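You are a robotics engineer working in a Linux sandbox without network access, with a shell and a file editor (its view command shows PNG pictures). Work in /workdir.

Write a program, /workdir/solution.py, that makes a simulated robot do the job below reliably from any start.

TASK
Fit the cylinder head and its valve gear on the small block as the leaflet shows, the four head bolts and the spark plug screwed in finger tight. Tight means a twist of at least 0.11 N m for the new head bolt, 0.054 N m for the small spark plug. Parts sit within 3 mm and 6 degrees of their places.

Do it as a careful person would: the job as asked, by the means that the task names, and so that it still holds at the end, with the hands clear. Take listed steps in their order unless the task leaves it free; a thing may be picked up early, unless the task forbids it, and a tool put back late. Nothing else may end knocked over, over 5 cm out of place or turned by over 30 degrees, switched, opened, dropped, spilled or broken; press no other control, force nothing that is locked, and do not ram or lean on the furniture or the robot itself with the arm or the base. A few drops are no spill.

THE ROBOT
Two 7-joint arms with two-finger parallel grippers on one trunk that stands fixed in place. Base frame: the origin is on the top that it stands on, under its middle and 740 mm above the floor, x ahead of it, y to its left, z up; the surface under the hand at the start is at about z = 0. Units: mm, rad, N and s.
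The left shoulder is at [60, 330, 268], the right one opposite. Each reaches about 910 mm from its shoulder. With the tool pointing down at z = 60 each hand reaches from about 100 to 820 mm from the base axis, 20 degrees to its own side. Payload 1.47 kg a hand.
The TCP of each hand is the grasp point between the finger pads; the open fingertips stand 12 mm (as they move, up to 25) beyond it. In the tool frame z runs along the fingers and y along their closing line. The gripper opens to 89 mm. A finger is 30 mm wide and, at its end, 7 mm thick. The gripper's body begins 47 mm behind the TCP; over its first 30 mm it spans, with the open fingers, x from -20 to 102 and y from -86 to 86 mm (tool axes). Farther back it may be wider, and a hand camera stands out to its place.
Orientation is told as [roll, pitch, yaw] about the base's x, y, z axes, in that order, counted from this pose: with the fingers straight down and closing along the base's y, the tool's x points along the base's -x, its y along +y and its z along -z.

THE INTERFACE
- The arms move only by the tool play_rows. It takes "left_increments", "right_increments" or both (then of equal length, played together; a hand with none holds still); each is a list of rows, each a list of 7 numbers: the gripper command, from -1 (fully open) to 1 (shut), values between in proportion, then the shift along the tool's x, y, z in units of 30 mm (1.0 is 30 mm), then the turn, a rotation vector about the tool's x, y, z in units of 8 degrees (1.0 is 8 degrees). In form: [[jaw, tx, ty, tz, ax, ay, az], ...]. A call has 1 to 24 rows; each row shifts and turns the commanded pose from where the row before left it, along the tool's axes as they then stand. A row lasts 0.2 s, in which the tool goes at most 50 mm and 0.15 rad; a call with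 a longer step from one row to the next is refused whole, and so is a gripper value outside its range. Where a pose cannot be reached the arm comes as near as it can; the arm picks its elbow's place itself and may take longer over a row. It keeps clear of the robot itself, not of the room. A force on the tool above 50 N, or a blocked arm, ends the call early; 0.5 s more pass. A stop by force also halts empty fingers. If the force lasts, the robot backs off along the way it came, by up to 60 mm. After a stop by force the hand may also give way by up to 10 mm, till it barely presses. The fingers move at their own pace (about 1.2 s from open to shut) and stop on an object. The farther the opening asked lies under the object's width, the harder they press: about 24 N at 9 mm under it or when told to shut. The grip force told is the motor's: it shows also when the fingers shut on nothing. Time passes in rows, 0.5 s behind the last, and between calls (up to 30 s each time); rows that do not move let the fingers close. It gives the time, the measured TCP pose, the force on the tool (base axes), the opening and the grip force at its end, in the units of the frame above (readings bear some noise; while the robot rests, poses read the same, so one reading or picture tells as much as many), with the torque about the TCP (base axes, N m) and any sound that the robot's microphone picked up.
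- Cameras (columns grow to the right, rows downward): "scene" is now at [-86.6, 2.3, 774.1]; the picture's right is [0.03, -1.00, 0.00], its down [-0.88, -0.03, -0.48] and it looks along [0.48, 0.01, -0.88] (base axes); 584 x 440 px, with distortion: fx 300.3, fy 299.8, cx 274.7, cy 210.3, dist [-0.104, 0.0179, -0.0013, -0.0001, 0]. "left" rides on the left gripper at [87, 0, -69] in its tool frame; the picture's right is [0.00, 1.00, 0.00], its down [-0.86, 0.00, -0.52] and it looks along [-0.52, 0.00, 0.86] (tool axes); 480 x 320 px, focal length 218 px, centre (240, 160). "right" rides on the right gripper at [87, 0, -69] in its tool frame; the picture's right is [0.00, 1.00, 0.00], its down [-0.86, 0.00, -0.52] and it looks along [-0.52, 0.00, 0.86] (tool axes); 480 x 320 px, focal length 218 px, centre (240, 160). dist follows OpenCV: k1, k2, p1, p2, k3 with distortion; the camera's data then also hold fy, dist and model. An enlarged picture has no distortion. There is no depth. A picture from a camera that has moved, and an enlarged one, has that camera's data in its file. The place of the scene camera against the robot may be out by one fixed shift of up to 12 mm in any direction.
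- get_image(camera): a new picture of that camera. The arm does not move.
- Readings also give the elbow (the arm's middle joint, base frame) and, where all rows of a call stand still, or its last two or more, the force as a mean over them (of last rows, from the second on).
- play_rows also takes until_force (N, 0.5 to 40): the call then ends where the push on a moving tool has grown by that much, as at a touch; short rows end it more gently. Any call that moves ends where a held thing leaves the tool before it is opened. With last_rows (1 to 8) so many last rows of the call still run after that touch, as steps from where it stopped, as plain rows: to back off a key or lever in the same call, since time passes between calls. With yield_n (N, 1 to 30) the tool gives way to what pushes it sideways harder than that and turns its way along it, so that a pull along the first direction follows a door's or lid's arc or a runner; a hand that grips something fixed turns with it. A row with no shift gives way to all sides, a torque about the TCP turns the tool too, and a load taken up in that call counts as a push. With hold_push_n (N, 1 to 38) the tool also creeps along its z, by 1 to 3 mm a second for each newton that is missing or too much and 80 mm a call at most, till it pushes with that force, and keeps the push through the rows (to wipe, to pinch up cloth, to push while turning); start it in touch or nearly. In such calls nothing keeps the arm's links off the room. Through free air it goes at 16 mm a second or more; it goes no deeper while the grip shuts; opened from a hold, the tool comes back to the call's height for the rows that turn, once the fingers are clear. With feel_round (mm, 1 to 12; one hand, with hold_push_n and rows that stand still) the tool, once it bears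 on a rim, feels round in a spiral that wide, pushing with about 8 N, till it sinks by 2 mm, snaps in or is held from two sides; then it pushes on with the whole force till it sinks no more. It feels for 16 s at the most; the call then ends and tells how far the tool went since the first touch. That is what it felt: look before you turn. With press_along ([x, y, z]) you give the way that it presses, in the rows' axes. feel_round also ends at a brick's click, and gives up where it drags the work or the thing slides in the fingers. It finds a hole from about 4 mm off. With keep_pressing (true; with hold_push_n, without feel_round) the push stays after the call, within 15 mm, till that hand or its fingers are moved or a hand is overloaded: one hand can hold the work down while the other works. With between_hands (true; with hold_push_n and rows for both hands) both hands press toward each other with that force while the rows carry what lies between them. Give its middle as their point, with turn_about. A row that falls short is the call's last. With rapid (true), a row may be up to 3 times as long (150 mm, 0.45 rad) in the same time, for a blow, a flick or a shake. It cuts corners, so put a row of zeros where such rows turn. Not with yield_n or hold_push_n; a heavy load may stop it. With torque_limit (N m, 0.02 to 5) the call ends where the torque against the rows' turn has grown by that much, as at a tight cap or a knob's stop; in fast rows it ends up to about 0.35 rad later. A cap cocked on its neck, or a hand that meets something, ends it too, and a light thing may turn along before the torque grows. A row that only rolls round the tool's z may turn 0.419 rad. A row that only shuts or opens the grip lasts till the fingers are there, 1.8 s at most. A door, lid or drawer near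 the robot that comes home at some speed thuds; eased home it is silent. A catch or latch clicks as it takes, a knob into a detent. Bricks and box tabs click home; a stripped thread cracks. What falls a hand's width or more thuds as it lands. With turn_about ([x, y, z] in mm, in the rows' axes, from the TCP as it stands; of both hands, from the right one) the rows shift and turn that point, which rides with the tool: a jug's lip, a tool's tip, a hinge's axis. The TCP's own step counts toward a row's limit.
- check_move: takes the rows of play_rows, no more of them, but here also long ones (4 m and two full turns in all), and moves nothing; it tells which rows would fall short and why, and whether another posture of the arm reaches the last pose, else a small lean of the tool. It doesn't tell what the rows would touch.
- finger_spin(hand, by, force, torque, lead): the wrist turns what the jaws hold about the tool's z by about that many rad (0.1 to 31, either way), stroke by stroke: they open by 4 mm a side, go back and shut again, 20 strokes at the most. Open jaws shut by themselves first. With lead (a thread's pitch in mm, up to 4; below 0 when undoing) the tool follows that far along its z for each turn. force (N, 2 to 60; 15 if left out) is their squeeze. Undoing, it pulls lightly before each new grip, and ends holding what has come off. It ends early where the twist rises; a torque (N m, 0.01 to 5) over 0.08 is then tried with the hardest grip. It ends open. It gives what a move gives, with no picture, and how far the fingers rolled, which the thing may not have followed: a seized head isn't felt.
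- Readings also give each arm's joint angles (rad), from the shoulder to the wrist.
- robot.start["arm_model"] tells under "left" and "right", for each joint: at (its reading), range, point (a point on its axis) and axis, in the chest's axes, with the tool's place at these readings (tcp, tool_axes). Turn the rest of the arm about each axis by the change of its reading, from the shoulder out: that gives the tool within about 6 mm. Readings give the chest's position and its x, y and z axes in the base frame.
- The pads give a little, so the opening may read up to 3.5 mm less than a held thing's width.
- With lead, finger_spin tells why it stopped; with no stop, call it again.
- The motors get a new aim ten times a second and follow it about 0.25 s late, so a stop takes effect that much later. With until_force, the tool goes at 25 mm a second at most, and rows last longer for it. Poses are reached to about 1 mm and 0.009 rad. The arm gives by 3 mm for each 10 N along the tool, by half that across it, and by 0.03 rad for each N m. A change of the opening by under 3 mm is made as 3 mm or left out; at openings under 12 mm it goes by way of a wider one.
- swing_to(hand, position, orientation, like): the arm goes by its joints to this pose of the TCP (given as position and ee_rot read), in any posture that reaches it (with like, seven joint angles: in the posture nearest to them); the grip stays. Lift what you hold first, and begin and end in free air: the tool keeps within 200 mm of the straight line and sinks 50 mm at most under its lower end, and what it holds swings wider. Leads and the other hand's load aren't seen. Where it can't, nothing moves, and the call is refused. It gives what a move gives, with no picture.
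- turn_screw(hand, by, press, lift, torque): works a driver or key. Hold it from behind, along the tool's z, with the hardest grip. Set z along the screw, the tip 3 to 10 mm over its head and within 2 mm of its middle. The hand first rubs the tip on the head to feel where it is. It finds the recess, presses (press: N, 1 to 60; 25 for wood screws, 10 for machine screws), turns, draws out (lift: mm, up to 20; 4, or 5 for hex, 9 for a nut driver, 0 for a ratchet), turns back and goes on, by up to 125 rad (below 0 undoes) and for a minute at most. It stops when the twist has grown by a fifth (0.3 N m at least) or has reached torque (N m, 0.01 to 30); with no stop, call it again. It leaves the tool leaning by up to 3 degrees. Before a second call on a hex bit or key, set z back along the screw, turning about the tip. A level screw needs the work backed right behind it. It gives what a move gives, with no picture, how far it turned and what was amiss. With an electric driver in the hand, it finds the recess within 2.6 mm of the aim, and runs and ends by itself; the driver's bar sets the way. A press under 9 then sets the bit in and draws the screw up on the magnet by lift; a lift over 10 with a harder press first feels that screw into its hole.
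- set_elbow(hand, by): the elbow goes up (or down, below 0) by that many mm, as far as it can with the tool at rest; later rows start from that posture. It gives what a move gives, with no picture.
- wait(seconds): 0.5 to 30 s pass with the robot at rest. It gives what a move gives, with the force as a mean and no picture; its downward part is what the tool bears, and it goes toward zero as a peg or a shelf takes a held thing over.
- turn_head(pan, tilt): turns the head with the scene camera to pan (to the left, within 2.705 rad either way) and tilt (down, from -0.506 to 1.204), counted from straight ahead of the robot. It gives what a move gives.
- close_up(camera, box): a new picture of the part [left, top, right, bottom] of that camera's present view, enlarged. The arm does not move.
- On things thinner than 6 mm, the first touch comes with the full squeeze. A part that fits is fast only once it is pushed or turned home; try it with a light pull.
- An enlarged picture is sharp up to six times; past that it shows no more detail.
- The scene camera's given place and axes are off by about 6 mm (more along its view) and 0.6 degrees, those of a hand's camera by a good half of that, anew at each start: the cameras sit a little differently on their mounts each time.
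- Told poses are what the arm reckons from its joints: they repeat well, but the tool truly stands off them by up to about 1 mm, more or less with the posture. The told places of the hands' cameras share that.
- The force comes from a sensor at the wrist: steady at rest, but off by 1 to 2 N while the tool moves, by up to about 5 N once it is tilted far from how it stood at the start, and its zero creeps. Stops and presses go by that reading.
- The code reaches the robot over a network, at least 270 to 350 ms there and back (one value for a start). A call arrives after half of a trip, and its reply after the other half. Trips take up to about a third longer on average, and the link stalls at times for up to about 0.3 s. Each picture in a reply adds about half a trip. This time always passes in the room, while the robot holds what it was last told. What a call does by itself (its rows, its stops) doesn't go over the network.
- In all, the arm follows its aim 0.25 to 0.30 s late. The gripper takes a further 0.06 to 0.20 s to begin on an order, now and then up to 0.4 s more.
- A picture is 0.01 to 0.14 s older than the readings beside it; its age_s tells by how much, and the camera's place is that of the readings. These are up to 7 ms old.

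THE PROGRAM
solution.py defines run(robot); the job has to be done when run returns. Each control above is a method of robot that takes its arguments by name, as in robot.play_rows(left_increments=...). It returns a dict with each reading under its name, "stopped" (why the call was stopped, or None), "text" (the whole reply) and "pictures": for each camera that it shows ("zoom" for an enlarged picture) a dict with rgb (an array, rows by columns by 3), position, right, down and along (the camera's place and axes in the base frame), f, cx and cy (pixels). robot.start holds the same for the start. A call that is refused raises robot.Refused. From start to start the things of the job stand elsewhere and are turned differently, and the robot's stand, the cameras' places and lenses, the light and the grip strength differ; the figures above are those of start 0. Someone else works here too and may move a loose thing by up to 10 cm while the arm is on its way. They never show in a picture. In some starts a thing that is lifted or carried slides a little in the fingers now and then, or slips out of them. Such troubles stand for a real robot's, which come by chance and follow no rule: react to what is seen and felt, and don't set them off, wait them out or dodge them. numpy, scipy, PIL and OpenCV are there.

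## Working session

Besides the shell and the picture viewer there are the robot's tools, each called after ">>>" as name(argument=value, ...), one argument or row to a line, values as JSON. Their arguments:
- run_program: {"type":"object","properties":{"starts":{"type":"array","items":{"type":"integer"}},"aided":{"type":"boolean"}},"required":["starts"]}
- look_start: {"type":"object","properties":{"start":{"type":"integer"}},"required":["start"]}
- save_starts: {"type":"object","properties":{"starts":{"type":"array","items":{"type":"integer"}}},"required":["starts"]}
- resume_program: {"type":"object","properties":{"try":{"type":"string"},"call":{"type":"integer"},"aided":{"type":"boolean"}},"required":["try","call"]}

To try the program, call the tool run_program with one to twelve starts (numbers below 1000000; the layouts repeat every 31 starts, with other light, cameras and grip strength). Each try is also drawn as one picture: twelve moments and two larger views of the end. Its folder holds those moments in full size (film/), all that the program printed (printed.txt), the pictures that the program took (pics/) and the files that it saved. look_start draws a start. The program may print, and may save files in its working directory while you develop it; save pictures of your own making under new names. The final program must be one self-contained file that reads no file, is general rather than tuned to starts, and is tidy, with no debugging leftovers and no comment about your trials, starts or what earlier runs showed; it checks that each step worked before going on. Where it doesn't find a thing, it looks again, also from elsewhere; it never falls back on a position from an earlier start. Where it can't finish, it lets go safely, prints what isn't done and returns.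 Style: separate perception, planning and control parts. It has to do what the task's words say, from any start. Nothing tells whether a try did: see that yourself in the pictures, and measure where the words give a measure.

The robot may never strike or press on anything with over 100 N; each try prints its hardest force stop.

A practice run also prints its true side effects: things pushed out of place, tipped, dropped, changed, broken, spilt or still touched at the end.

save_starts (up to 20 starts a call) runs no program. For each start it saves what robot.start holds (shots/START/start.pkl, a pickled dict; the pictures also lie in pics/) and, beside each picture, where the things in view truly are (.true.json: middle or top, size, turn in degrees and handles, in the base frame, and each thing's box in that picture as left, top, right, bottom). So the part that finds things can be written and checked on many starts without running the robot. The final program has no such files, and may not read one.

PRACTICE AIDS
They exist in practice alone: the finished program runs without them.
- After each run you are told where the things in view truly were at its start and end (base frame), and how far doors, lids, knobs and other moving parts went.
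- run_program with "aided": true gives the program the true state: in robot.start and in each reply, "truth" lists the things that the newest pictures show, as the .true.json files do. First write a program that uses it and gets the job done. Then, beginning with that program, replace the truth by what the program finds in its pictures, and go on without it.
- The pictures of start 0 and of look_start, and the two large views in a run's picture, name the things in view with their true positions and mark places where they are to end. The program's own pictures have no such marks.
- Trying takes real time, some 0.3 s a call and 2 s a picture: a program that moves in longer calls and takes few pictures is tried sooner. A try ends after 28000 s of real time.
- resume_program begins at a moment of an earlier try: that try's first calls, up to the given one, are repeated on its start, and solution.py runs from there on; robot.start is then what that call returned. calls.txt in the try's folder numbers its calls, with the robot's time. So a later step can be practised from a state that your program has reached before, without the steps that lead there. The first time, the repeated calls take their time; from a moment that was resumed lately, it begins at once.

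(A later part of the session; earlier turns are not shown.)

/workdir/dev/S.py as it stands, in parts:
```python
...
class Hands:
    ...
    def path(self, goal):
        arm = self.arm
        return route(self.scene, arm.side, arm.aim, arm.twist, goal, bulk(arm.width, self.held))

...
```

View /workdir/pics/m.png

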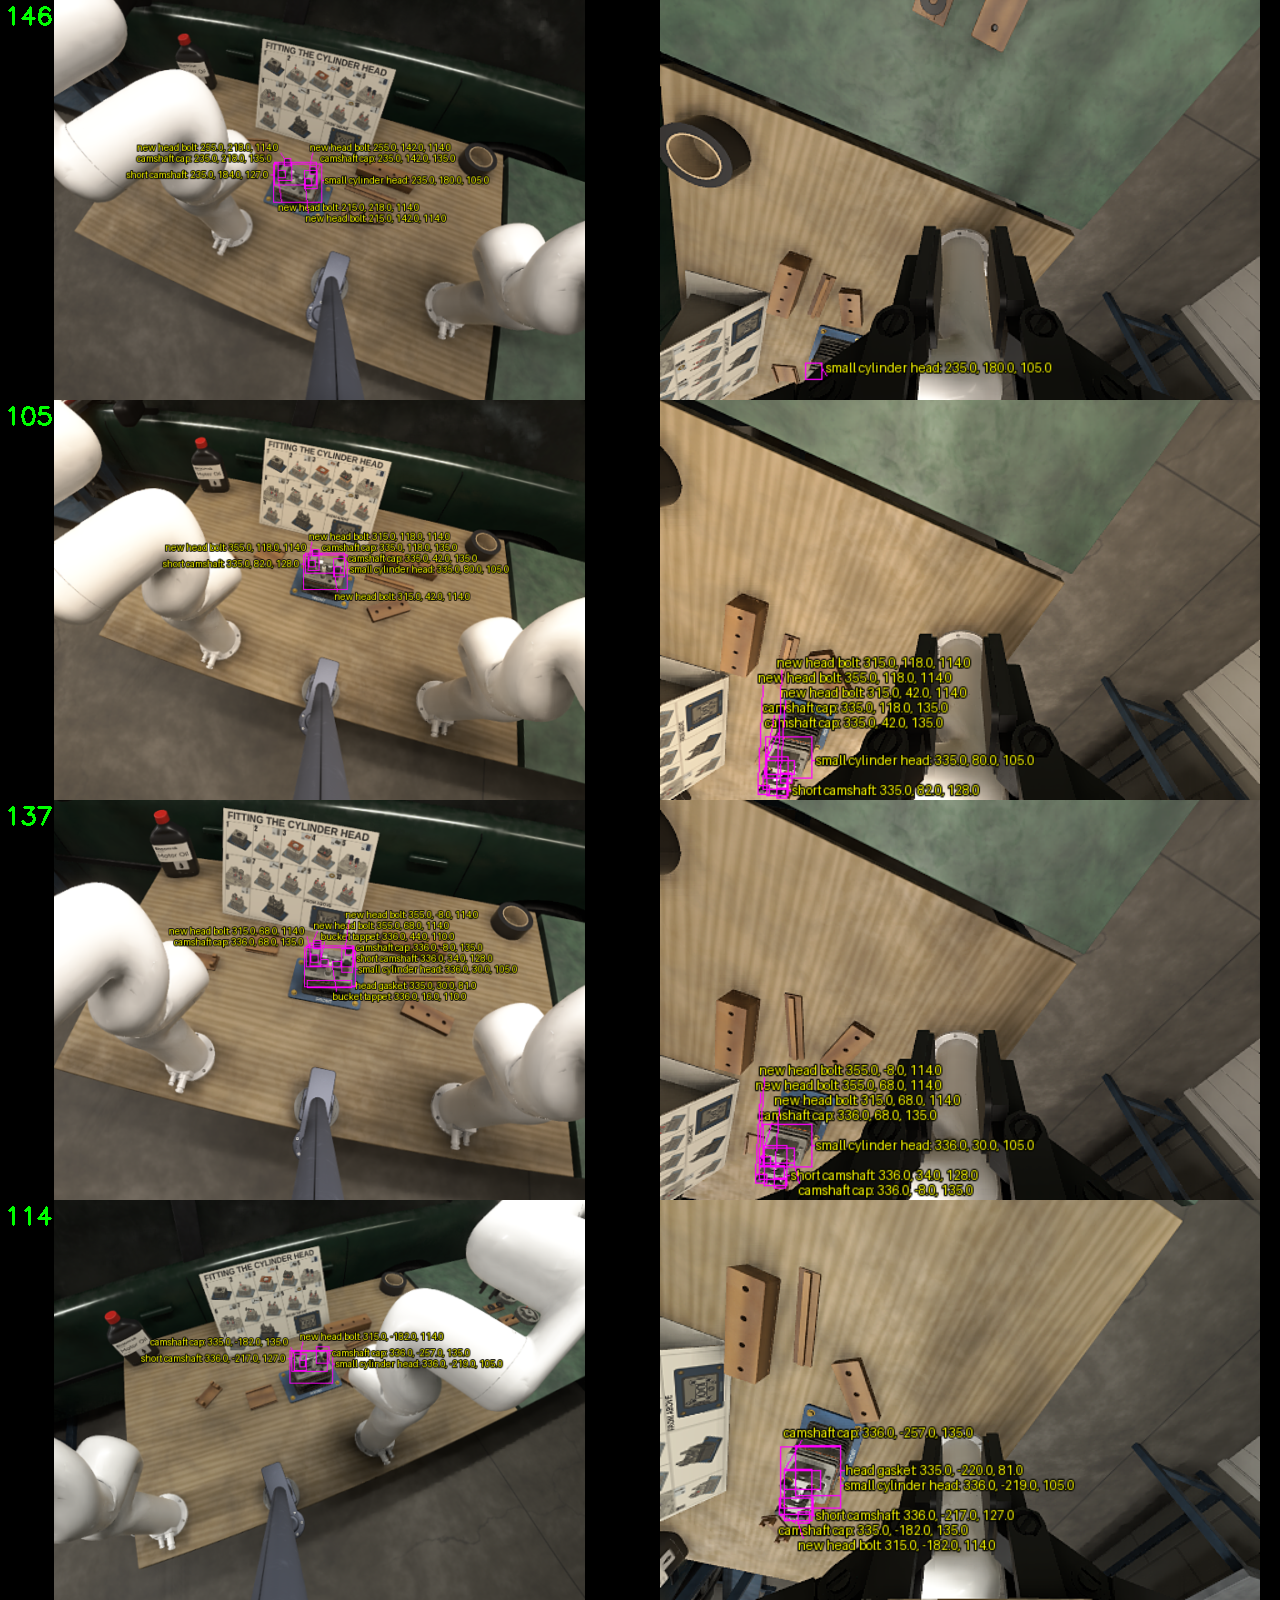

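View /workdir/pics/m2.png

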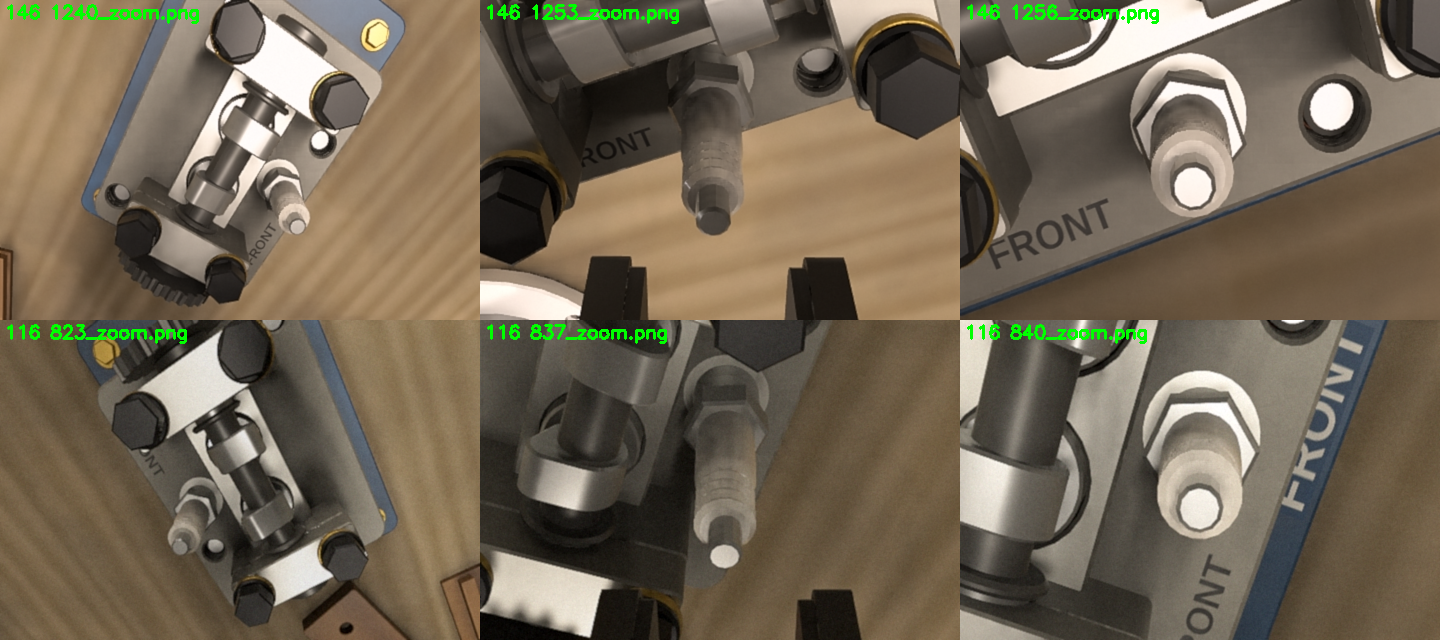

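>>> run_program(
  starts=[110,117,118,119,120,121,122,123,124,128,133,177],
)

```text
start 110: the program ran to its end; ended at 1974 s after 776 calls; force stops 0; side effects: none; picture: runs/038_start110/film.png
truly, at the start (base frame, mm): head dowel middle [333.0, -127.0, 12.0], turned -6.0 degrees; head dowel middle [242.0, -107.0, 12.0], turned -22.0 degrees; head gasket middle [378.0, 224.0, 15.0], turned -109.0 degrees; small cylinder head middle [115.0, 54.0, 23.0], turned 92.0 degrees; valve spring middle [413.0, -385.0, 11.0], turned -82.0 degrees; bucket tappet middle [522.0, -278.0, 8.0], turned -66.0 degrees; valve spring middle [439.0, -50.0, 11.0], turned 34.0 degrees; bucket tappet middle [146.0, -40.0, 8.0], turned 144.0 degrees; short camshaft middle [87.0, 167.0, 17.0], turned 178.0 degrees; camshaft cap middle [418.0, 370.0, 7.0], turned -55.0 degrees; camshaft cap middle [217.0, 310.0, 7.0], turned -2.0 degrees; head washer middle [286.0, -193.0, 16.0], turned -127.0 degrees; head washer middle [261.0, -227.0, 16.0], turned -127.0 degrees; head washer middle [236.0, -261.0, 16.0], turned -127.0 degrees; head washer middle [211.0, -295.0, 16.0], turned -127.0 degrees; new head bolt middle [450.0, -123.0, 49.0], turned -90.0 degrees
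truly, at the end (base frame, mm): head dowel middle [320.0, 75.0, 80.0], turned 11.0 degrees; head dowel middle [250.0, 6.0, 80.0], turned -34.0 degrees; head gasket middle [286.0, 30.0, 81.0], turned -90.0 degrees; small cylinder head middle [285.0, 30.0, 105.0], turned -91.0 degrees; valve spring middle [286.0, 16.0, 105.0], turned 22.0 degrees; bucket tappet middle [286.0, 16.0, 110.0], turned 21.0 degrees; valve spring middle [286.0, 44.0, 105.0], turned 63.0 degrees; bucket tappet middle [286.0, 44.0, 110.0], turned 163.0 degrees; short camshaft middle [286.0, 34.0, 127.0], turned -91.0 degrees; camshaft cap middle [286.0, 68.0, 135.0], turned -91.0 degrees; camshaft cap middle [285.0, -7.0, 135.0], turned -90.0 degrees; head washer middle [305.0, 68.0, 143.0], turned -65.0 degrees; head washer middle [266.0, -8.0, 143.0], turned 179.0 degrees; head washer middle [305.0, -8.0, 143.0], turned 178.0 degrees; head washer middle [265.0, 68.0, 143.0], turned 2.0 degrees; new head bolt middle [265.0, 68.0, 114.0], turned 16.0 degrees

start 117: the program ran to its end; ended at 1952 s after 805 calls; force stops 0; side effects: none; picture: runs/038_start117/film.png
truly, at the start (base frame, mm): head dowel middle [331.0, -164.0, 12.0], turned -76.0 degrees; head dowel middle [253.0, -272.0, 12.0], turned -23.0 degrees; head gasket middle [449.0, 160.0, 15.0], turned -55.0 degrees; small cylinder head middle [164.0, -8.0, 23.0], turned 33.0 degrees; valve spring middle [461.0, -124.0, 11.0], turned -117.0 degrees; bucket tappet middle [476.0, -18.0, 8.0], turned 130.0 degrees; valve spring middle [421.0, -35.0, 11.0], turned 87.0 degrees; bucket tappet middle [198.0, -105.0, 8.0], turned 100.0 degrees; short camshaft middle [164.0, 190.0, 17.0], turned 166.0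 degrees; camshaft cap middle [531.0, 337.0, 7.0], turned 126.0 degrees; camshaft cap middle [175.0, 142.0, 7.0], turned -121.0 degrees; head washer middle [439.0, -203.0, 16.0], turned -96.0 degrees; head washer middle [435.0, -245.0, 16.0], turned -96.0 degrees; head washer middle [431.0, -287.0, 16.0], turned -96.0 degrees; head washer middle [427.0, -328.0, 16.0], turned -96.0 degrees; new head bolt middle [500.0, -173.0, 49.0], turned -90.0 degrees
truly, at the end (base frame, mm): head dowel middle [370.0, 25.0, 80.0], turned -56.0 degrees; head dowel middle [300.0, -44.0, 80.0], turned 11.0 degrees; head gasket middle [335.0, -20.0, 81.0], turned -90.0 degrees; small cylinder head middle [335.0, -19.0, 105.0], turned -90.0 degrees; valve spring middle [336.0, -6.0, 105.0], turned -130.0 degrees; bucket tappet middle [335.0, -33.0, 110.0], turned 135.0 degrees; valve spring middle [336.0, -33.0, 105.0], turned 177.0 degrees; bucket tappet middle [336.0, -5.0, 110.0], turned 135.0 degrees; short camshaft middle [336.0, -16.0, 128.0], turned -90.0 degrees; camshaft cap middle [336.0, -57.0, 135.0], turned -90.0 degrees; camshaft cap middle [335.0, 19.0, 135.0], turned -90.0 degrees; head washer middle [355.0, 17.0, 143.0], turned 28.0 degrees; head washer middle [315.0, -58.0, 143.0], turned 66.0 degrees; head washer middle [315.0, 18.0, 143.0], turned 174.0 degrees; head washer middle [355.0, -58.0, 143.0], turned -70.0 degrees; new head bolt middle [315.0, 18.0, 114.0], turned 14.0 degrees

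start 118: the program ran to its end; ended at 2224 s after 906 calls; force stops 0; side effects: none; picture: runs/038_start118/film.png
truly, at the start (base frame, mm): head dowel middle [442.0, -112.0, 12.0], turned 34.0 degrees; head dowel middle [230.0, -221.0, 12.0], turned -60.0 degrees; head gasket middle [449.0, 168.0, 15.0], turned -81.0 degrees; small cylinder head middle [309.0, 129.0, 23.0], turned -178.0 degrees; valve spring middle [453.0, -19.0, 11.0], turned -9.0 degrees; bucket tappet middle [327.0, -285.0, 8.0], turned -171.0 degrees; valve spring middle [385.0, -146.0, 11.0], turned -129.0 degrees; bucket tappet middle [288.0, -384.0, 8.0], turned 129.0 degrees; short camshaft middle [192.0, 272.0, 17.0], turned 87.0 degrees; camshaft cap middle [439.0, 378.0, 7.0], turned 73.0 degrees; camshaft cap middle [485.0, 283.0, 7.0], turned -5.0 degrees; head washer middle [406.0, -239.0, 16.0], turned -86.0 degrees; head washer middle [409.0, -281.0, 16.0], turned -86.0 degrees; head washer middle [412.0, -323.0, 16.0], turned -86.0 degrees; head washer middle [415.0, -365.0, 16.0], turned -86.0 degrees; new head bolt middle [492.0, -204.0, 49.0], turned -91.0 degrees
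truly, at the end (base frame, mm): head dowel middle [370.0, 25.0, 80.0], turned 147.0 degrees; head dowel middle [300.0, -44.0, 80.0], turned -34.0 degrees; head gasket middle [335.0, -20.0, 81.0], turned -90.0 degrees; small cylinder head middle [335.0, -19.0, 105.0], turned -90.0 degrees; valve spring middle [335.0, -33.0, 105.0], turned 29.0 degrees; bucket tappet middle [335.0, -34.0, 110.0], turned -99.0 degrees; valve spring middle [335.0, -5.0, 105.0], turned -107.0 degrees; bucket tappet middle [335.0, -5.0, 110.0], turned -129.0 degrees; short camshaft middle [335.0, -16.0, 127.0], turned -90.0 degrees; camshaft cap middle [335.0, -58.0, 135.0], turned -89.0 degrees; camshaft cap middle [335.0, 18.0, 135.0], turned -89.0 degrees; head washer middle [355.0, 18.0, 143.0], turned -62.0 degrees; head washer middle [315.0, -58.0, 143.0], turned -177.0 degrees; new head bolt middle [315.0, 18.0, 114.0], turned -106.0 degrees; new head bolt middle [355.0, -58.0, 114.0], turned -48.0 degrees; new head bolt middle [315.0, -58.0, 114.0], turned 14.0 degrees
Trying again: the dowel has moved.
Trying again: the camshaft slipped out of the fingers.
Trying again: the bolt slipped out of the fingers.

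start 119: the program ran to its end; ended at 2048 s after 866 calls; force stops 0; side effects: none; picture: runs/038_start119/film.png
truly, at the start (base frame, mm): head dowel middle [329.0, -674.0, 12.0], turned 83.0 degrees; head gasket middle [318.0, -44.0, 15.0], turned -84.0 degrees; small cylinder head middle [59.0, -137.0, 23.0], turned 50.0 degrees; valve spring middle [604.0, -483.0, 11.0], turned 30.0 degrees; bucket tappet middle [367.0, -345.0, 8.0], turned -132.0 degrees; valve spring middle [379.0, -404.0, 11.0], turned 99.0 degrees; bucket tappet middle [268.0, -698.0, 8.0], turned 55.0 degrees; short camshaft middle [95.0, 133.0, 17.0], turned 173.0 degrees; camshaft cap middle [443.0, 145.0, 7.0], turned 170.0 degrees; camshaft cap middle [459.0, 46.0, 7.0], turned 170.0 degrees; head washer middle [316.0, -418.0, 16.0], turned -100.0 degrees; head washer middle [309.0, -459.0, 16.0], turned -100.0 degrees; head washer middle [301.0, -501.0, 16.0], turned -100.0 degrees; head washer middle [294.0, -542.0, 16.0], turned -100.0 degrees; new head bolt middle [440.0, -412.0, 49.0], turned -90.0 degrees; new head bolt middle [440.0, -460.0, 49.0], turned -73.0 degrees
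truly, at the end (base frame, mm): head dowel middle [250.0, -294.0, 80.0], turned 146.0 degrees; head gasket middle [285.0, -270.0, 81.0], turned -90.0 degrees; small cylinder head middle [285.0, -271.0, 105.0], turned -90.0 degrees; bucket tappet middle [284.0, -285.0, 110.0], turned -26.0 degrees; valve spring middle [285.0, -257.0, 105.0], turned -113.0 degrees; bucket tappet middle [284.0, -257.0, 110.0], turned -134.0 degrees; short camshaft middle [285.0, -268.0, 127.0], turned -90.0 degrees; camshaft cap middle [285.0, -309.0, 135.0], turned -90.0 degrees; camshaft cap middle [284.0, -233.0, 135.0], turned -90.0 degrees; head washer middle [266.0, -232.0, 143.0], turned 55.0 degrees; head washer middle [265.0, -309.0, 143.0], turned 0.0 degrees; new head bolt middle [265.0, -232.0, 114.0], turned -48.0 degrees; new head bolt middle [305.0, -308.0, 114.0], turned 10.0 degrees; new head bolt middle [305.0, -232.0, 114.0], turned -45.0 degrees; new head bolt middle [265.0, -308.0, 114.0], turned -45.0 degrees; small spark plug middle [258.0, -271.0, 127.0], turned -16.0 degrees
Trying again: the head slipped out of the fingers.
Trying again: the tappet has moved.
Trying again: the tappet is not where it was.

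start 120: the program ran to its end; ended at 1999 s after 800 calls; force stops 0; side effects: none; picture: runs/038_start120/film.png
truly, at the start (base frame, mm): head dowel middle [597.0, -157.0, 12.0], turned -176.0 degrees; head dowel middle [471.0, 134.0, 12.0], turned 141.0 degrees; head gasket middle [341.0, 402.0, 15.0], turned -90.0 degrees; small cylinder head middle [182.0, 250.0, 23.0], turned -99.0 degrees; valve spring middle [421.0, 161.0, 11.0], turned -130.0 degrees; bucket tappet middle [250.0, 120.0, 8.0], turned -159.0 degrees; valve spring middle [461.0, 99.0, 11.0], turned 69.0 degrees; bucket tappet middle [468.0, 58.0, 8.0], turned 151.0 degrees; short camshaft middle [484.0, 537.0, 17.0], turned 45.0 degrees; camshaft cap middle [478.0, 662.0, 7.0], turned -1.0 degrees; camshaft cap middle [486.0, 260.0, 7.0], turned 127.0 degrees; head washer middle [389.0, 15.0, 16.0], turned -92.0 degrees; head washer middle [388.0, -27.0, 16.0], turned -92.0 degrees; head washer middle [387.0, -69.0, 16.0], turned -92.0 degrees; head washer middle [385.0, -111.0, 16.0], turned -92.0 degrees; new head bolt middle [493.0, -6.0, 49.0], turned -91.0 degrees
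truly, at the end (base frame, mm): head dowel middle [300.0, 156.0, 80.0], turned -173.0 degrees; head dowel middle [370.0, 225.0, 80.0], turned -160.0 degrees; head gasket middle [335.0, 180.0, 81.0], turned -90.0 degrees; small cylinder head middle [336.0, 181.0, 105.0], turned -90.0 degrees; valve spring middle [336.0, 166.0, 105.0], turned -36.0 degrees; bucket tappet middle [336.0, 166.0, 110.0], turned 98.0 degrees; valve spring middle [336.0, 194.0, 105.0], turned 80.0 degrees; bucket tappet middle [336.0, 195.0, 110.0], turned -29.0 degrees; short camshaft middle [336.0, 183.0, 127.0], turned -90.0 degrees; camshaft cap middle [336.0, 219.0, 135.0], turned -90.0 degrees; camshaft cap middle [335.0, 143.0, 135.0], turned 90.0 degrees; head washer middle [315.0, 142.0, 143.0], turned 2.0 degrees; head washer middle [315.0, 218.0, 143.0], turned 107.0 degrees; head washer middle [355.0, 142.0, 143.0], turned 0.0 degrees; head washer middle [355.0, 218.0, 143.0], turned -52.0 degrees; new head bolt middle [315.0, 218.0, 114.0], turned -50.0 degrees

start 121: the program ran to its end; ended at 2158 s after 823 calls; force stops 0; side effects: none; picture: runs/038_start121/film.png
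truly, at the start (base frame, mm): head dowel middle [449.0, -448.0, 12.0], turned -7.0 degrees; head dowel middle [266.0, -204.0, 12.0], turned 0.0 degrees; head gasket middle [392.0, 163.0, 15.0], turned -98.0 degrees; small cylinder head middle [166.0, 129.0, 23.0], turned -29.0 degrees; valve spring middle [444.0, -1.0, 11.0], turned -93.0 degrees; bucket tappet middle [484.0, -28.0, 8.0], turned -15.0 degrees; valve spring middle [209.0, -390.0, 11.0], turned 39.0 degrees; bucket tappet middle [606.0, -286.0, 8.0], turned 150.0 degrees; short camshaft middle [458.0, 420.0, 17.0], turned 130.0 degrees; camshaft cap middle [606.0, 303.0, 7.0], turned -99.0 degrees; camshaft cap middle [229.0, 288.0, 7.0], turned 87.0 degrees; head washer middle [439.0, -169.0, 16.0], turned -92.0 degrees; head washer middle [438.0, -211.0, 16.0], turned -92.0 degrees; head washer middle [436.0, -253.0, 16.0], turned -92.0 degrees; head washer middle [435.0, -295.0, 16.0], turned -92.0 degrees; new head bolt middle [500.0, -173.0, 49.0], turned -90.0 degrees
truly, at the end (base frame, mm): head dowel middle [300.0, -44.0, 80.0], turned 34.0 degrees; head gasket middle [335.0, -20.0, 81.0], turned -90.0 degrees; small cylinder head middle [336.0, -20.0, 105.0], turned -90.0 degrees; valve spring middle [336.0, -7.0, 105.0], turned -21.0 degrees; bucket tappet middle [336.0, -34.0, 110.0], turned -60.0 degrees; bucket tappet middle [335.0, -6.0, 110.0], turned -45.0 degrees; short camshaft middle [335.0, -18.0, 127.0], turned -90.0 degrees; camshaft cap middle [336.0, 17.0, 135.0], turned 91.0 degrees; camshaft cap middle [335.0, -58.0, 135.0], turned -89.0 degrees; head washer middle [315.0, -58.0, 143.0], turned 68.0 degrees; head washer middle [354.0, 18.0, 143.0], turned 33.0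 degrees; head washer middle [355.0, -58.0, 143.0], turned 91.0 degrees; head washer middle [316.0, 18.0, 143.0], turned 173.0 degrees; new head bolt middle [315.0, 18.0, 114.0], turned 74.0 degrees; new head bolt middle [355.0, -58.0, 114.0], turned -107.0 degrees; new head bolt middle [315.0, -58.0, 114.0], turned 18.0 degrees
Trying again: the cap slipped out of the fingers.

start 122: the program ran to its end; ended at 2223 s after 925 calls; force stops 0; side effects: none; picture: runs/038_start122/film.png
truly, at the start (base frame, mm): head dowel middle [616.0, -348.0, 12.0], turned -104.0 degrees; head dowel middle [215.0, -464.0, 12.0], turned 9.0 degrees; head gasket middle [474.0, -17.0, 15.0], turned -93.0 degrees; small cylinder head middle [183.0, 18.0, 23.0], turned -131.0 degrees; valve spring middle [135.0, -232.0, 11.0], turned 16.0 degrees; bucket tappet middle [462.0, -524.0, 8.0], turned -8.0 degrees; valve spring middle [439.0, -218.0, 11.0], turned 61.0 degrees; short camshaft middle [328.0, 183.0, 26.0], turned -93.0 degrees; camshaft cap middle [467.0, 202.0, 7.0], turned 57.0 degrees; camshaft cap middle [168.0, 217.0, 7.0], turned -155.0 degrees; head washer middle [432.0, -296.0, 16.0], turned -93.0 degrees; head washer middle [430.0, -338.0, 16.0], turned -93.0 degrees; head washer middle [428.0, -380.0, 16.0], turned -93.0 degrees; head washer middle [426.0, -422.0, 16.0], turned -93.0 degrees; new head bolt middle [500.0, -273.0, 49.0], turned -90.0 degrees; new head bolt middle [500.0, -321.0, 49.0], turned -73.0 degrees
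truly, at the end (base frame, mm): head dowel middle [300.0, -144.0, 80.0], turned 33.0 degrees; head gasket middle [335.0, -120.0, 81.0], turned -90.0 degrees; small cylinder head middle [335.0, -121.0, 105.0], turned -90.0 degrees; bucket tappet middle [336.0, -107.0, 110.0], turned 110.0 degrees; valve spring middle [335.0, -107.0, 105.0], turned 161.0 degrees; bucket tappet middle [336.0, -135.0, 110.0], turned 90.0 degrees; short camshaft middle [336.0, -118.0, 127.0], turned -90.0 degrees; camshaft cap middle [336.0, -83.0, 135.0], turned 90.0 degrees; camshaft cap middle [335.0, -159.0, 135.0], turned -90.0 degrees; head washer middle [355.0, -158.0, 143.0], turned 115.0 degrees; head washer middle [315.0, -82.0, 143.0], turned -44.0 degrees; head washer middle [315.0, -158.0, 143.0], turned 134.0 degrees; head washer middle [354.0, -82.0, 143.0], turned 164.0 degrees; new head bolt middle [315.0, -82.0, 114.0], turned 9.0 degrees; new head bolt middle [355.0, -158.0, 114.0], turned -49.0 degrees; new head bolt middle [315.0, -158.0, 114.0], turned 13.0 degrees

start 123: the program ran to its end; ended at 2004 s after 805 calls; force stops 0; side effects: none; picture: runs/038_start123/film.png
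truly, at the start (base frame, mm): head dowel middle [372.0, -204.0, 12.0], turned 35.0 degrees; head dowel middle [435.0, -345.0, 12.0], turned 179.0 degrees; head gasket middle [437.0, 316.0, 15.0], turned -79.0 degrees; small cylinder head middle [143.0, 93.0, 23.0], turned 117.0 degrees; valve spring middle [440.0, 203.0, 11.0], turned 151.0 degrees; bucket tappet middle [229.0, -47.0, 8.0], turned -113.0 degrees; valve spring middle [467.0, 8.0, 11.0], turned 31.0 degrees; bucket tappet middle [132.0, -111.0, 8.0], turned -173.0 degrees; short camshaft middle [310.0, 209.0, 24.0], turned -115.0 degrees; camshaft cap middle [227.0, 331.0, 7.0], turned -119.0 degrees; camshaft cap middle [413.0, 69.0, 7.0], turned -170.0 degrees; head washer middle [425.0, -58.0, 16.0], turned -93.0 degrees; head washer middle [423.0, -100.0, 16.0], turned -93.0 degrees; head washer middle [421.0, -142.0, 16.0], turned -93.0 degrees; head washer middle [419.0, -184.0, 16.0], turned -93.0 degrees; new head bolt middle [494.0, -78.0, 49.0], turned -93.0 degrees
truly, at the end (base frame, mm): head dowel middle [300.0, 56.0, 80.0], turned -122.0 degrees; head gasket middle [335.0, 80.0, 81.0], turned -90.0 degrees; small cylinder head middle [335.0, 80.0, 105.0], turned -90.0 degrees; valve spring middle [335.0, 93.0, 105.0], turned 111.0 degrees; bucket tappet middle [335.0, 94.0, 110.0], turned -162.0 degrees; valve spring middle [335.0, 66.0, 105.0], turned -88.0 degrees; bucket tappet middle [336.0, 66.0, 110.0], turned -162.0 degrees; short camshaft middle [336.0, 83.0, 127.0], turned -90.0 degrees; camshaft cap middle [335.0, 118.0, 135.0], turned -90.0 degrees; camshaft cap middle [336.0, 42.0, 135.0], turned -91.0 degrees; head washer middle [315.0, 118.0, 143.0], turned -52.0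 degrees; head washer middle [355.0, 42.0, 143.0], turned 67.0 degrees; head washer middle [315.0, 42.0, 143.0], turned 67.0 degrees; new head bolt middle [315.0, 42.0, 114.0], turned -106.0 degrees; new head bolt middle [355.0, 118.0, 114.0], turned -105.0 degrees; new head bolt middle [355.0, 42.0, 114.0], turned -110.0 degrees
Trying again: the fingers met something.

start 124: the program ran to its end; ended at 3128 s after 1218 calls; force stops 0; side effects: none; picture: runs/038_start124/film.png
truly, at the start (base frame, mm): head dowel middle [387.0, 4.0, 20.0], turned -155.0 degrees; head gasket middle [379.0, 169.0, 15.0], turned -101.0 degrees; small cylinder head middle [203.0, 218.0, 23.0], turned -145.0 degrees; valve spring middle [478.0, -379.0, 11.0], turned -134.0 degrees; bucket tappet middle [297.0, -427.0, 8.0], turned 126.0 degrees; valve spring middle [234.0, -126.0, 11.0], turned -9.0 degrees; bucket tappet middle [353.0, -342.0, 8.0], turned -39.0 degrees; short camshaft middle [312.0, 454.0, 17.0], turned 2.0 degrees; camshaft cap middle [494.0, 225.0, 7.0], turned -9.0 degrees; camshaft cap middle [411.0, 307.0, 7.0], turned -21.0 degrees; head washer middle [325.0, -164.0, 16.0], turned -69.0 degrees; head washer middle [340.0, -203.0, 16.0], turned -69.0 degrees; head washer middle [355.0, -242.0, 16.0], turned -69.0 degrees; head washer middle [369.0, -281.0, 16.0], turned -69.0 degrees; new head bolt middle [488.0, -184.0, 49.0], turned -86.0 degrees; new head bolt middle [491.0, -232.0, 49.0], turned -69.0 degrees
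truly, at the end (base frame, mm): head dowel middle [300.0, -44.0, 80.0], turned -11.0 degrees; head gasket middle [335.0, -20.0, 81.0], turned -90.0 degrees; small cylinder head middle [335.0, -20.0, 105.0], turned -90.0 degrees; valve spring middle [335.0, -34.0, 105.0], turned 23.0 degrees; bucket tappet middle [336.0, -6.0, 110.0], turned -133.0 degrees; bucket tappet middle [335.0, -34.0, 110.0], turned 22.0 degrees; short camshaft middle [335.0, -17.0, 127.0], turned -90.0 degrees; camshaft cap middle [336.0, -58.0, 135.0], turned -90.0 degrees; camshaft cap middle [335.0, 18.0, 135.0], turned -90.0 degrees; head washer middle [355.0, -58.0, 143.0], turned 27.0 degrees; head washer middle [315.0, -58.0, 143.0], turned 0.0 degrees; head washer middle [315.0, 18.0, 143.0], turned 60.0 degrees; new head bolt middle [355.0, 18.0, 114.0], turned -102.0 degrees; new head bolt middle [315.0, 18.0, 114.0], turned 11.0 degrees; new head bolt middle [355.0, -58.0, 114.0], turned -50.0 degrees; new head bolt middle [315.0, -58.0, 114.0], turned 13.0 degrees
Trying again: the dowel is not where it was.
Trying again: the dowel slipped out of the fingers.
Trying again: the tappet slipped out of the fingers.
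Trying again: the tappet has moved.
Trying again: the cap slipped out of the fingers.
Trying again: the cap slipped out of the fingers.

start 128: the program ran to its end; ended at 1953 s after 765 calls; force stops 0; side effects: none; picture: runs/038_start128/film.png
truly, at the start (base frame, mm): head dowel middle [294.0, 92.0, 12.0], turned -120.0 degrees; head gasket middle [395.0, 138.0, 15.0], turned -93.0 degrees; small cylinder head middle [195.0, 92.0, 23.0], turned -95.0 degrees; valve spring middle [389.0, -8.0, 11.0], turned 43.0 degrees; bucket tappet middle [260.0, -471.0, 8.0], turned -28.0 degrees; valve spring middle [430.0, -14.0, 11.0], turned -111.0 degrees; bucket tappet middle [377.0, -456.0, 8.0], turned 45.0 degrees; short camshaft middle [100.0, 184.0, 17.0], turned 168.0 degrees; camshaft cap middle [481.0, 303.0, 7.0], turned -138.0 degrees; camshaft cap middle [432.0, 249.0, 7.0], turned 84.0 degrees; head washer middle [308.0, -220.0, 16.0], turned -93.0 degrees; head washer middle [305.0, -262.0, 16.0], turned -93.0 degrees; head washer middle [303.0, -304.0, 16.0], turned -93.0 degrees; head washer middle [300.0, -346.0, 16.0], turned -93.0 degrees; new head bolt middle [450.0, -223.0, 49.0], turned -90.0 degrees; new head bolt middle [450.0, -271.0, 49.0], turned -73.0 degrees
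truly, at the end (base frame, mm): head dowel middle [250.0, -94.0, 80.0], turned -56.0 degrees; head gasket middle [285.0, -70.0, 81.0], turned -90.0 degrees; small cylinder head middle [286.0, -69.0, 105.0], turned -90.0 degrees; valve spring middle [286.0, -55.0, 105.0], turned 112.0 degrees; bucket tappet middle [286.0, -55.0, 110.0], turned 93.0 degrees; valve spring middle [286.0, -83.0, 105.0], turned -112.0 degrees; bucket tappet middle [286.0, -83.0, 110.0], turned 150.0 degrees; short camshaft middle [285.0, -67.0, 127.0], turned -90.0 degrees; camshaft cap middle [285.0, -108.0, 135.0], turned -91.0 degrees; camshaft cap middle [285.0, -32.0, 135.0], turned 89.0 degrees; head washer middle [265.0, -108.0, 143.0], turned -1.0 degrees; new head bolt middle [305.0, -108.0, 114.0], turned -49.0 degrees; new head bolt middle [265.0, -108.0, 114.0], turned -41.0 degrees; new head bolt middle [265.0, -32.0, 114.0], turned -48.0 degrees; new head bolt middle [305.0, -32.0, 114.0], turned 15.0 degrees; small spark plug middle [259.0, -69.0, 127.0], turned -49.0 degrees

start 133: the program ran to its end; ended at 2155 s after 917 calls; force stops 0; side effects: none; picture: runs/038_start133/film.png
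truly, at the start (base frame, mm): head dowel middle [319.0, -95.0, 12.0], turned 97.0 degrees; head gasket middle [376.0, 336.0, 15.0], turned -107.0 degrees; small cylinder head middle [213.0, 274.0, 23.0], turned -160.0 degrees; valve spring middle [161.0, 53.0, 11.0], turned 152.0 degrees; bucket tappet middle [414.0, 109.0, 8.0], turned -75.0 degrees; valve spring middle [207.0, -61.0, 11.0], turned -76.0 degrees; bucket tappet middle [244.0, -309.0, 8.0], turned -146.0 degrees; short camshaft middle [395.0, 200.0, 21.0], turned -152.0 degrees; camshaft cap middle [401.0, 513.0, 7.0], turned -66.0 degrees; camshaft cap middle [193.0, 391.0, 7.0], turned 44.0 degrees; head washer middle [364.0, -32.0, 16.0], turned -89.0 degrees; head washer middle [364.0, -74.0, 16.0], turned -89.0 degrees; head washer middle [365.0, -116.0, 16.0], turned -89.0 degrees; head washer middle [365.0, -158.0, 16.0], turned -89.0 degrees; new head bolt middle [445.0, 34.0, 49.0], turned -89.0 degrees; new head bolt middle [446.0, -14.0, 49.0], turned -72.0 degrees
truly, at the end (base frame, mm): head dowel middle [320.0, 175.0, 80.0], turned 146.0 degrees; head dowel middle [250.0, 106.0, 80.0], turned -146.0 degrees; head gasket middle [285.0, 130.0, 81.0], turned -90.0 degrees; small cylinder head middle [286.0, 131.0, 105.0], turned -90.0 degrees; bucket tappet middle [286.0, 145.0, 110.0], turned 134.0 degrees; bucket tappet middle [286.0, 117.0, 110.0], turned -47.0 degrees; short camshaft middle [286.0, 133.0, 127.0], turned -90.0 degrees; camshaft cap middle [286.0, 168.0, 135.0], turned 88.0 degrees; camshaft cap middle [285.0, 93.0, 135.0], turned -90.0 degrees; head washer middle [265.0, 167.0, 143.0], turned 73.0 degrees; head washer middle [305.0, 93.0, 143.0], turned -180.0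 degrees; head washer middle [264.0, 92.0, 143.0], turned 178.0 degrees; new head bolt middle [265.0, 92.0, 114.0], turned -108.0 degrees; new head bolt middle [265.0, 168.0, 114.0], turned 17.0 degrees; new head bolt middle [305.0, 92.0, 114.0], turned -110.0 degrees; new head bolt middle [305.0, 168.0, 114.0], turned -46.0 degrees
Trying again: the bolt slipped out of the fingers.

start 177: the program ran to its end; ended at 2556 s after 1050 calls; force stops 0; side effects: none; picture: runs/038_start177/film.png
truly, at the start (base frame, mm): head dowel middle [234.0, -181.0, 12.0], turned -18.0 degrees; head gasket middle [351.0, 393.0, 15.0], turned -74.0 degrees; small cylinder head middle [206.0, 381.0, 23.0], turned 0.0 degrees; valve spring middle [310.0, 154.0, 11.0], turned -115.0 degrees; bucket tappet middle [398.0, 87.0, 8.0], turned 125.0 degrees; valve spring middle [105.0, -77.0, 11.0], turned -163.0 degrees; bucket tappet middle [462.0, -34.0, 8.0], turned 138.0 degrees; short camshaft middle [147.0, 210.0, 21.0], turned -58.0 degrees; camshaft cap middle [391.0, 505.0, 7.0], turned 82.0 degrees; camshaft cap middle [339.0, 293.0, 7.0], turned 96.0 degrees; head washer middle [322.0, 25.0, 16.0], turned -93.0 degrees; head washer middle [320.0, -17.0, 16.0], turned -93.0 degrees; head washer middle [317.0, -59.0, 16.0], turned -93.0 degrees; head washer middle [315.0, -101.0, 16.0], turned -93.0 degrees; new head bolt middle [396.0, 7.0, 49.0], turned -93.0 degrees; new head bolt middle [394.0, -41.0, 49.0], turned -76.0 degrees
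truly, at the end (base frame, mm): head dowel middle [200.0, 156.0, 80.0], turned -28.0 degrees; head gasket middle [235.0, 180.0, 81.0], turned -90.0 degrees; small cylinder head middle [235.0, 180.0, 105.0], turned -90.0 degrees; valve spring middle [236.0, 167.0, 105.0], turned 157.0 degrees; bucket tappet middle [235.0, 167.0, 110.0], turned -120.0 degrees; bucket tappet middle [236.0, 194.0, 110.0], turned 106.0 degrees; short camshaft middle [235.0, 184.0, 127.0], turned -90.0 degrees; camshaft cap middle [235.0, 219.0, 135.0], turned -90.0 degrees; camshaft cap middle [235.0, 142.0, 135.0], turned 90.0 degrees; head washer middle [215.0, 218.0, 143.0], turned 122.0 degrees; head washer middle [255.0, 142.0, 143.0], turned 44.0 degrees; new head bolt middle [215.0, 142.0, 114.0], turned -107.0 degrees; new head bolt middle [255.0, 218.0, 114.0], turned -47.0 degrees; new head bolt middle [255.0, 142.0, 114.0], turned -111.0 degrees; new head bolt middle [215.0, 218.0, 114.0], turned 131.0 degrees; small spark plug middle [208.0, 180.0, 127.0], turned -41.0 degrees
Trying again: the tappet slipped out of the fingers.
Trying again: the camshaft is not where it was.
Trying again: the cap slipped out of the fingers.
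Trying again: the bolt does not go in.
```

```bash
cd /workdir; ls runs | grep '^038' ; python3 -m py_compile solution.py && echo ok; wc -l solution.py; ls runs/038_start110 ; ls runs/038_start110/pics | tail -12
```

```text
038_start110
038_start117
038_start118
038_start119
038_start120
038_start121
038_start122
038_start123
038_start124
038_start128
038_start133
038_start177
ok
2470 solution.py
calls.txt
film
film.png
pics
printed.txt
solution.py
791_zoom.json
791_zoom.png
804_zoom.json
804_zoom.png
809_zoom.json
809_zoom.png
824_zoom.json
824_zoom.png
825_zoom.json
825_zoom.png
829_zoom.json
829_zoom.png
```

```bash
cd /workdir; cat > /tmp/mont.py <<'E'
import glob, os, re
from PIL import Image, ImageDraw
ds=sorted(glob.glob('runs/038_start*'))
ds=[d for d in ds if os.path.isdir(d)]
W,H=480,360
M=Image.new('RGB',(W*4,H*3))
for i,d in enumerate(ds[:12]):
    fs=sorted(glob.glob(d+'/pics/*zoom*.png'),key=lambda f:int(re.match(r'(\d+)',os.path.basename(f)).group(1)))
    f=fs[-3]
    im=Image.open(f).convert('RGB'); im.thumbnail((W,H))
    ImageDraw.Draw(im).text((4,4),os.path.basename(d)+' '+os.path.basename(f),fill=(255,255,0))
    M.paste(im,((i%4)*W,(i//4)*H))
os.makedirs('pics',exist_ok=True)
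M.save('pics/m.png')
E
python3 /tmp/mont.py; for d in runs/038_start*/; do echo "== $d"; tail -n 4 $d/printed.txt; done
```

```text
== runs/038_start110/
== runs/038_start117/
== runs/038_start118/
Trying again: the dowel has moved.
Trying again: the camshaft slipped out of the fingers.
Trying again: the bolt slipped out of the fingers.
== runs/038_start119/
Trying again: the head slipped out of the fingers.
Trying again: the tappet has moved.
Trying again: the tappet is not where it was.
== runs/038_start120/
== runs/038_start121/
Trying again: the cap slipped out of the fingers.
== runs/038_start122/
== runs/038_start123/
Trying again: the fingers met something.
== runs/038_start124/
Trying again: the tappet slipped out of the fingers.
Trying again: the tappet has moved.
Trying again: the cap slipped out of the fingers.
Trying again: the cap slipped out of the fingers.
== runs/038_start128/
== runs/038_start133/
Trying again: the bolt slipped out of the fingers.
== runs/038_start177/
Trying again: the tappet slipped out of the fingers.
Trying again: the camshaft is not where it was.
Trying again: the cap slipped out of the fingers.
Trying again: the bolt does not go in.
```

View /workdir/pics/m.png

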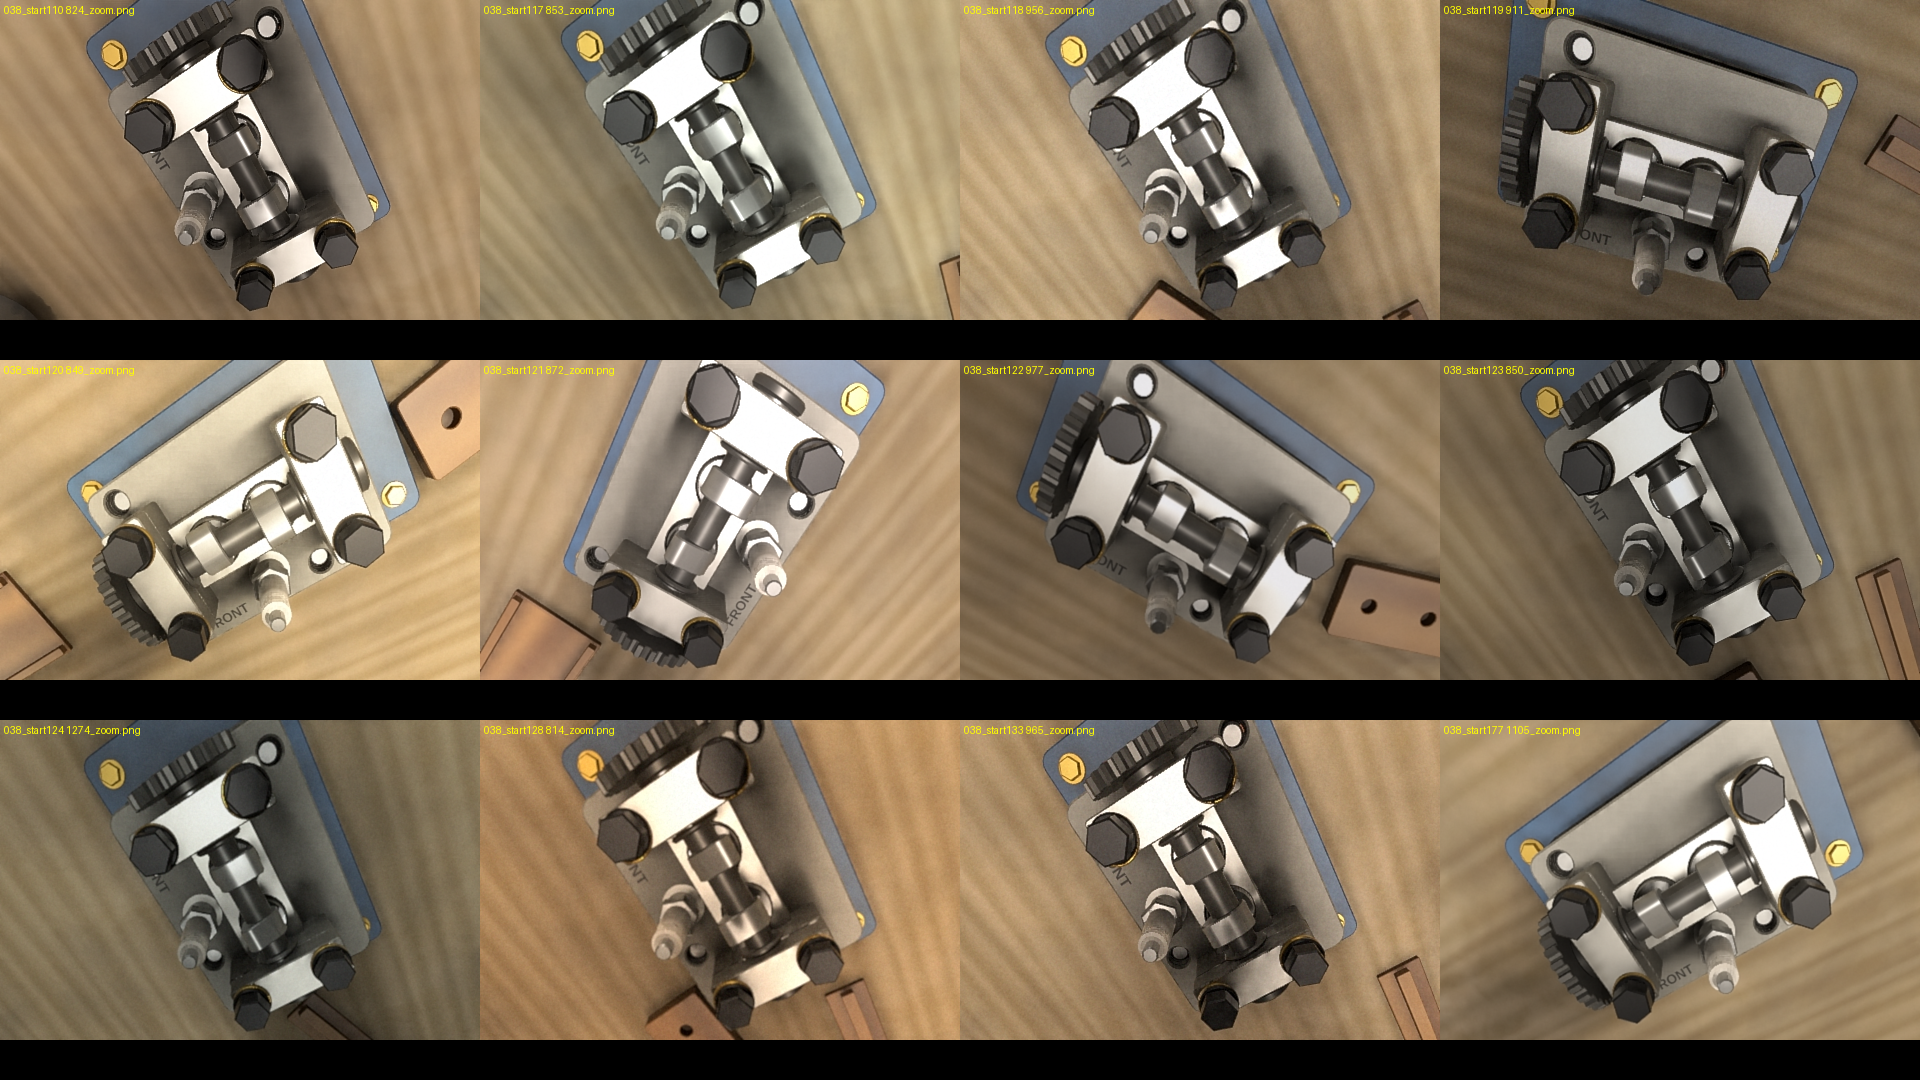

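```bash
cd /workdir; cmp solution.py runs/038_start110/solution.py && echo same038; cmp solution.py runs/037_start146/solution.py && echo same037; for d in runs/037_start*/ runs/038_start*/; do echo "$d $(grep -c 'slipped out' $d/printed.txt)"; done; python3 -c "
from PIL import Image
print(Image.open('runs/038_start110/film.png').size)"; ls runs/038_start110/film
```

```text
same038
same037
runs/037_start103/ 0
runs/037_start105/ 4
runs/037_start107/ 0
runs/037_start108/ 0
runs/037_start109/ 0
runs/037_start111/ 0
runs/037_start112/ 0
runs/037_start113/ 0
runs/037_start114/ 1
runs/037_start116/ 0
runs/037_start137/ 1
runs/037_start146/ 1
runs/038_start110/ 0
runs/038_start117/ 0
runs/038_start118/ 2
runs/038_start119/ 1
runs/038_start120/ 0
runs/038_start121/ 1
runs/038_start122/ 0
runs/038_start123/ 0
runs/038_start124/ 4
runs/038_start128/ 0
runs/038_start133/ 1
runs/038_start177/ 2
(1280, 1000)
00_0s.png
01_44s.png
02_76s.png
03_135s.png
04_248s.png
05_392s.png
06_556s.png
07_767s.png
08_947s.png
09_1203s.png
10_1462s.png
11_1974s.png
```

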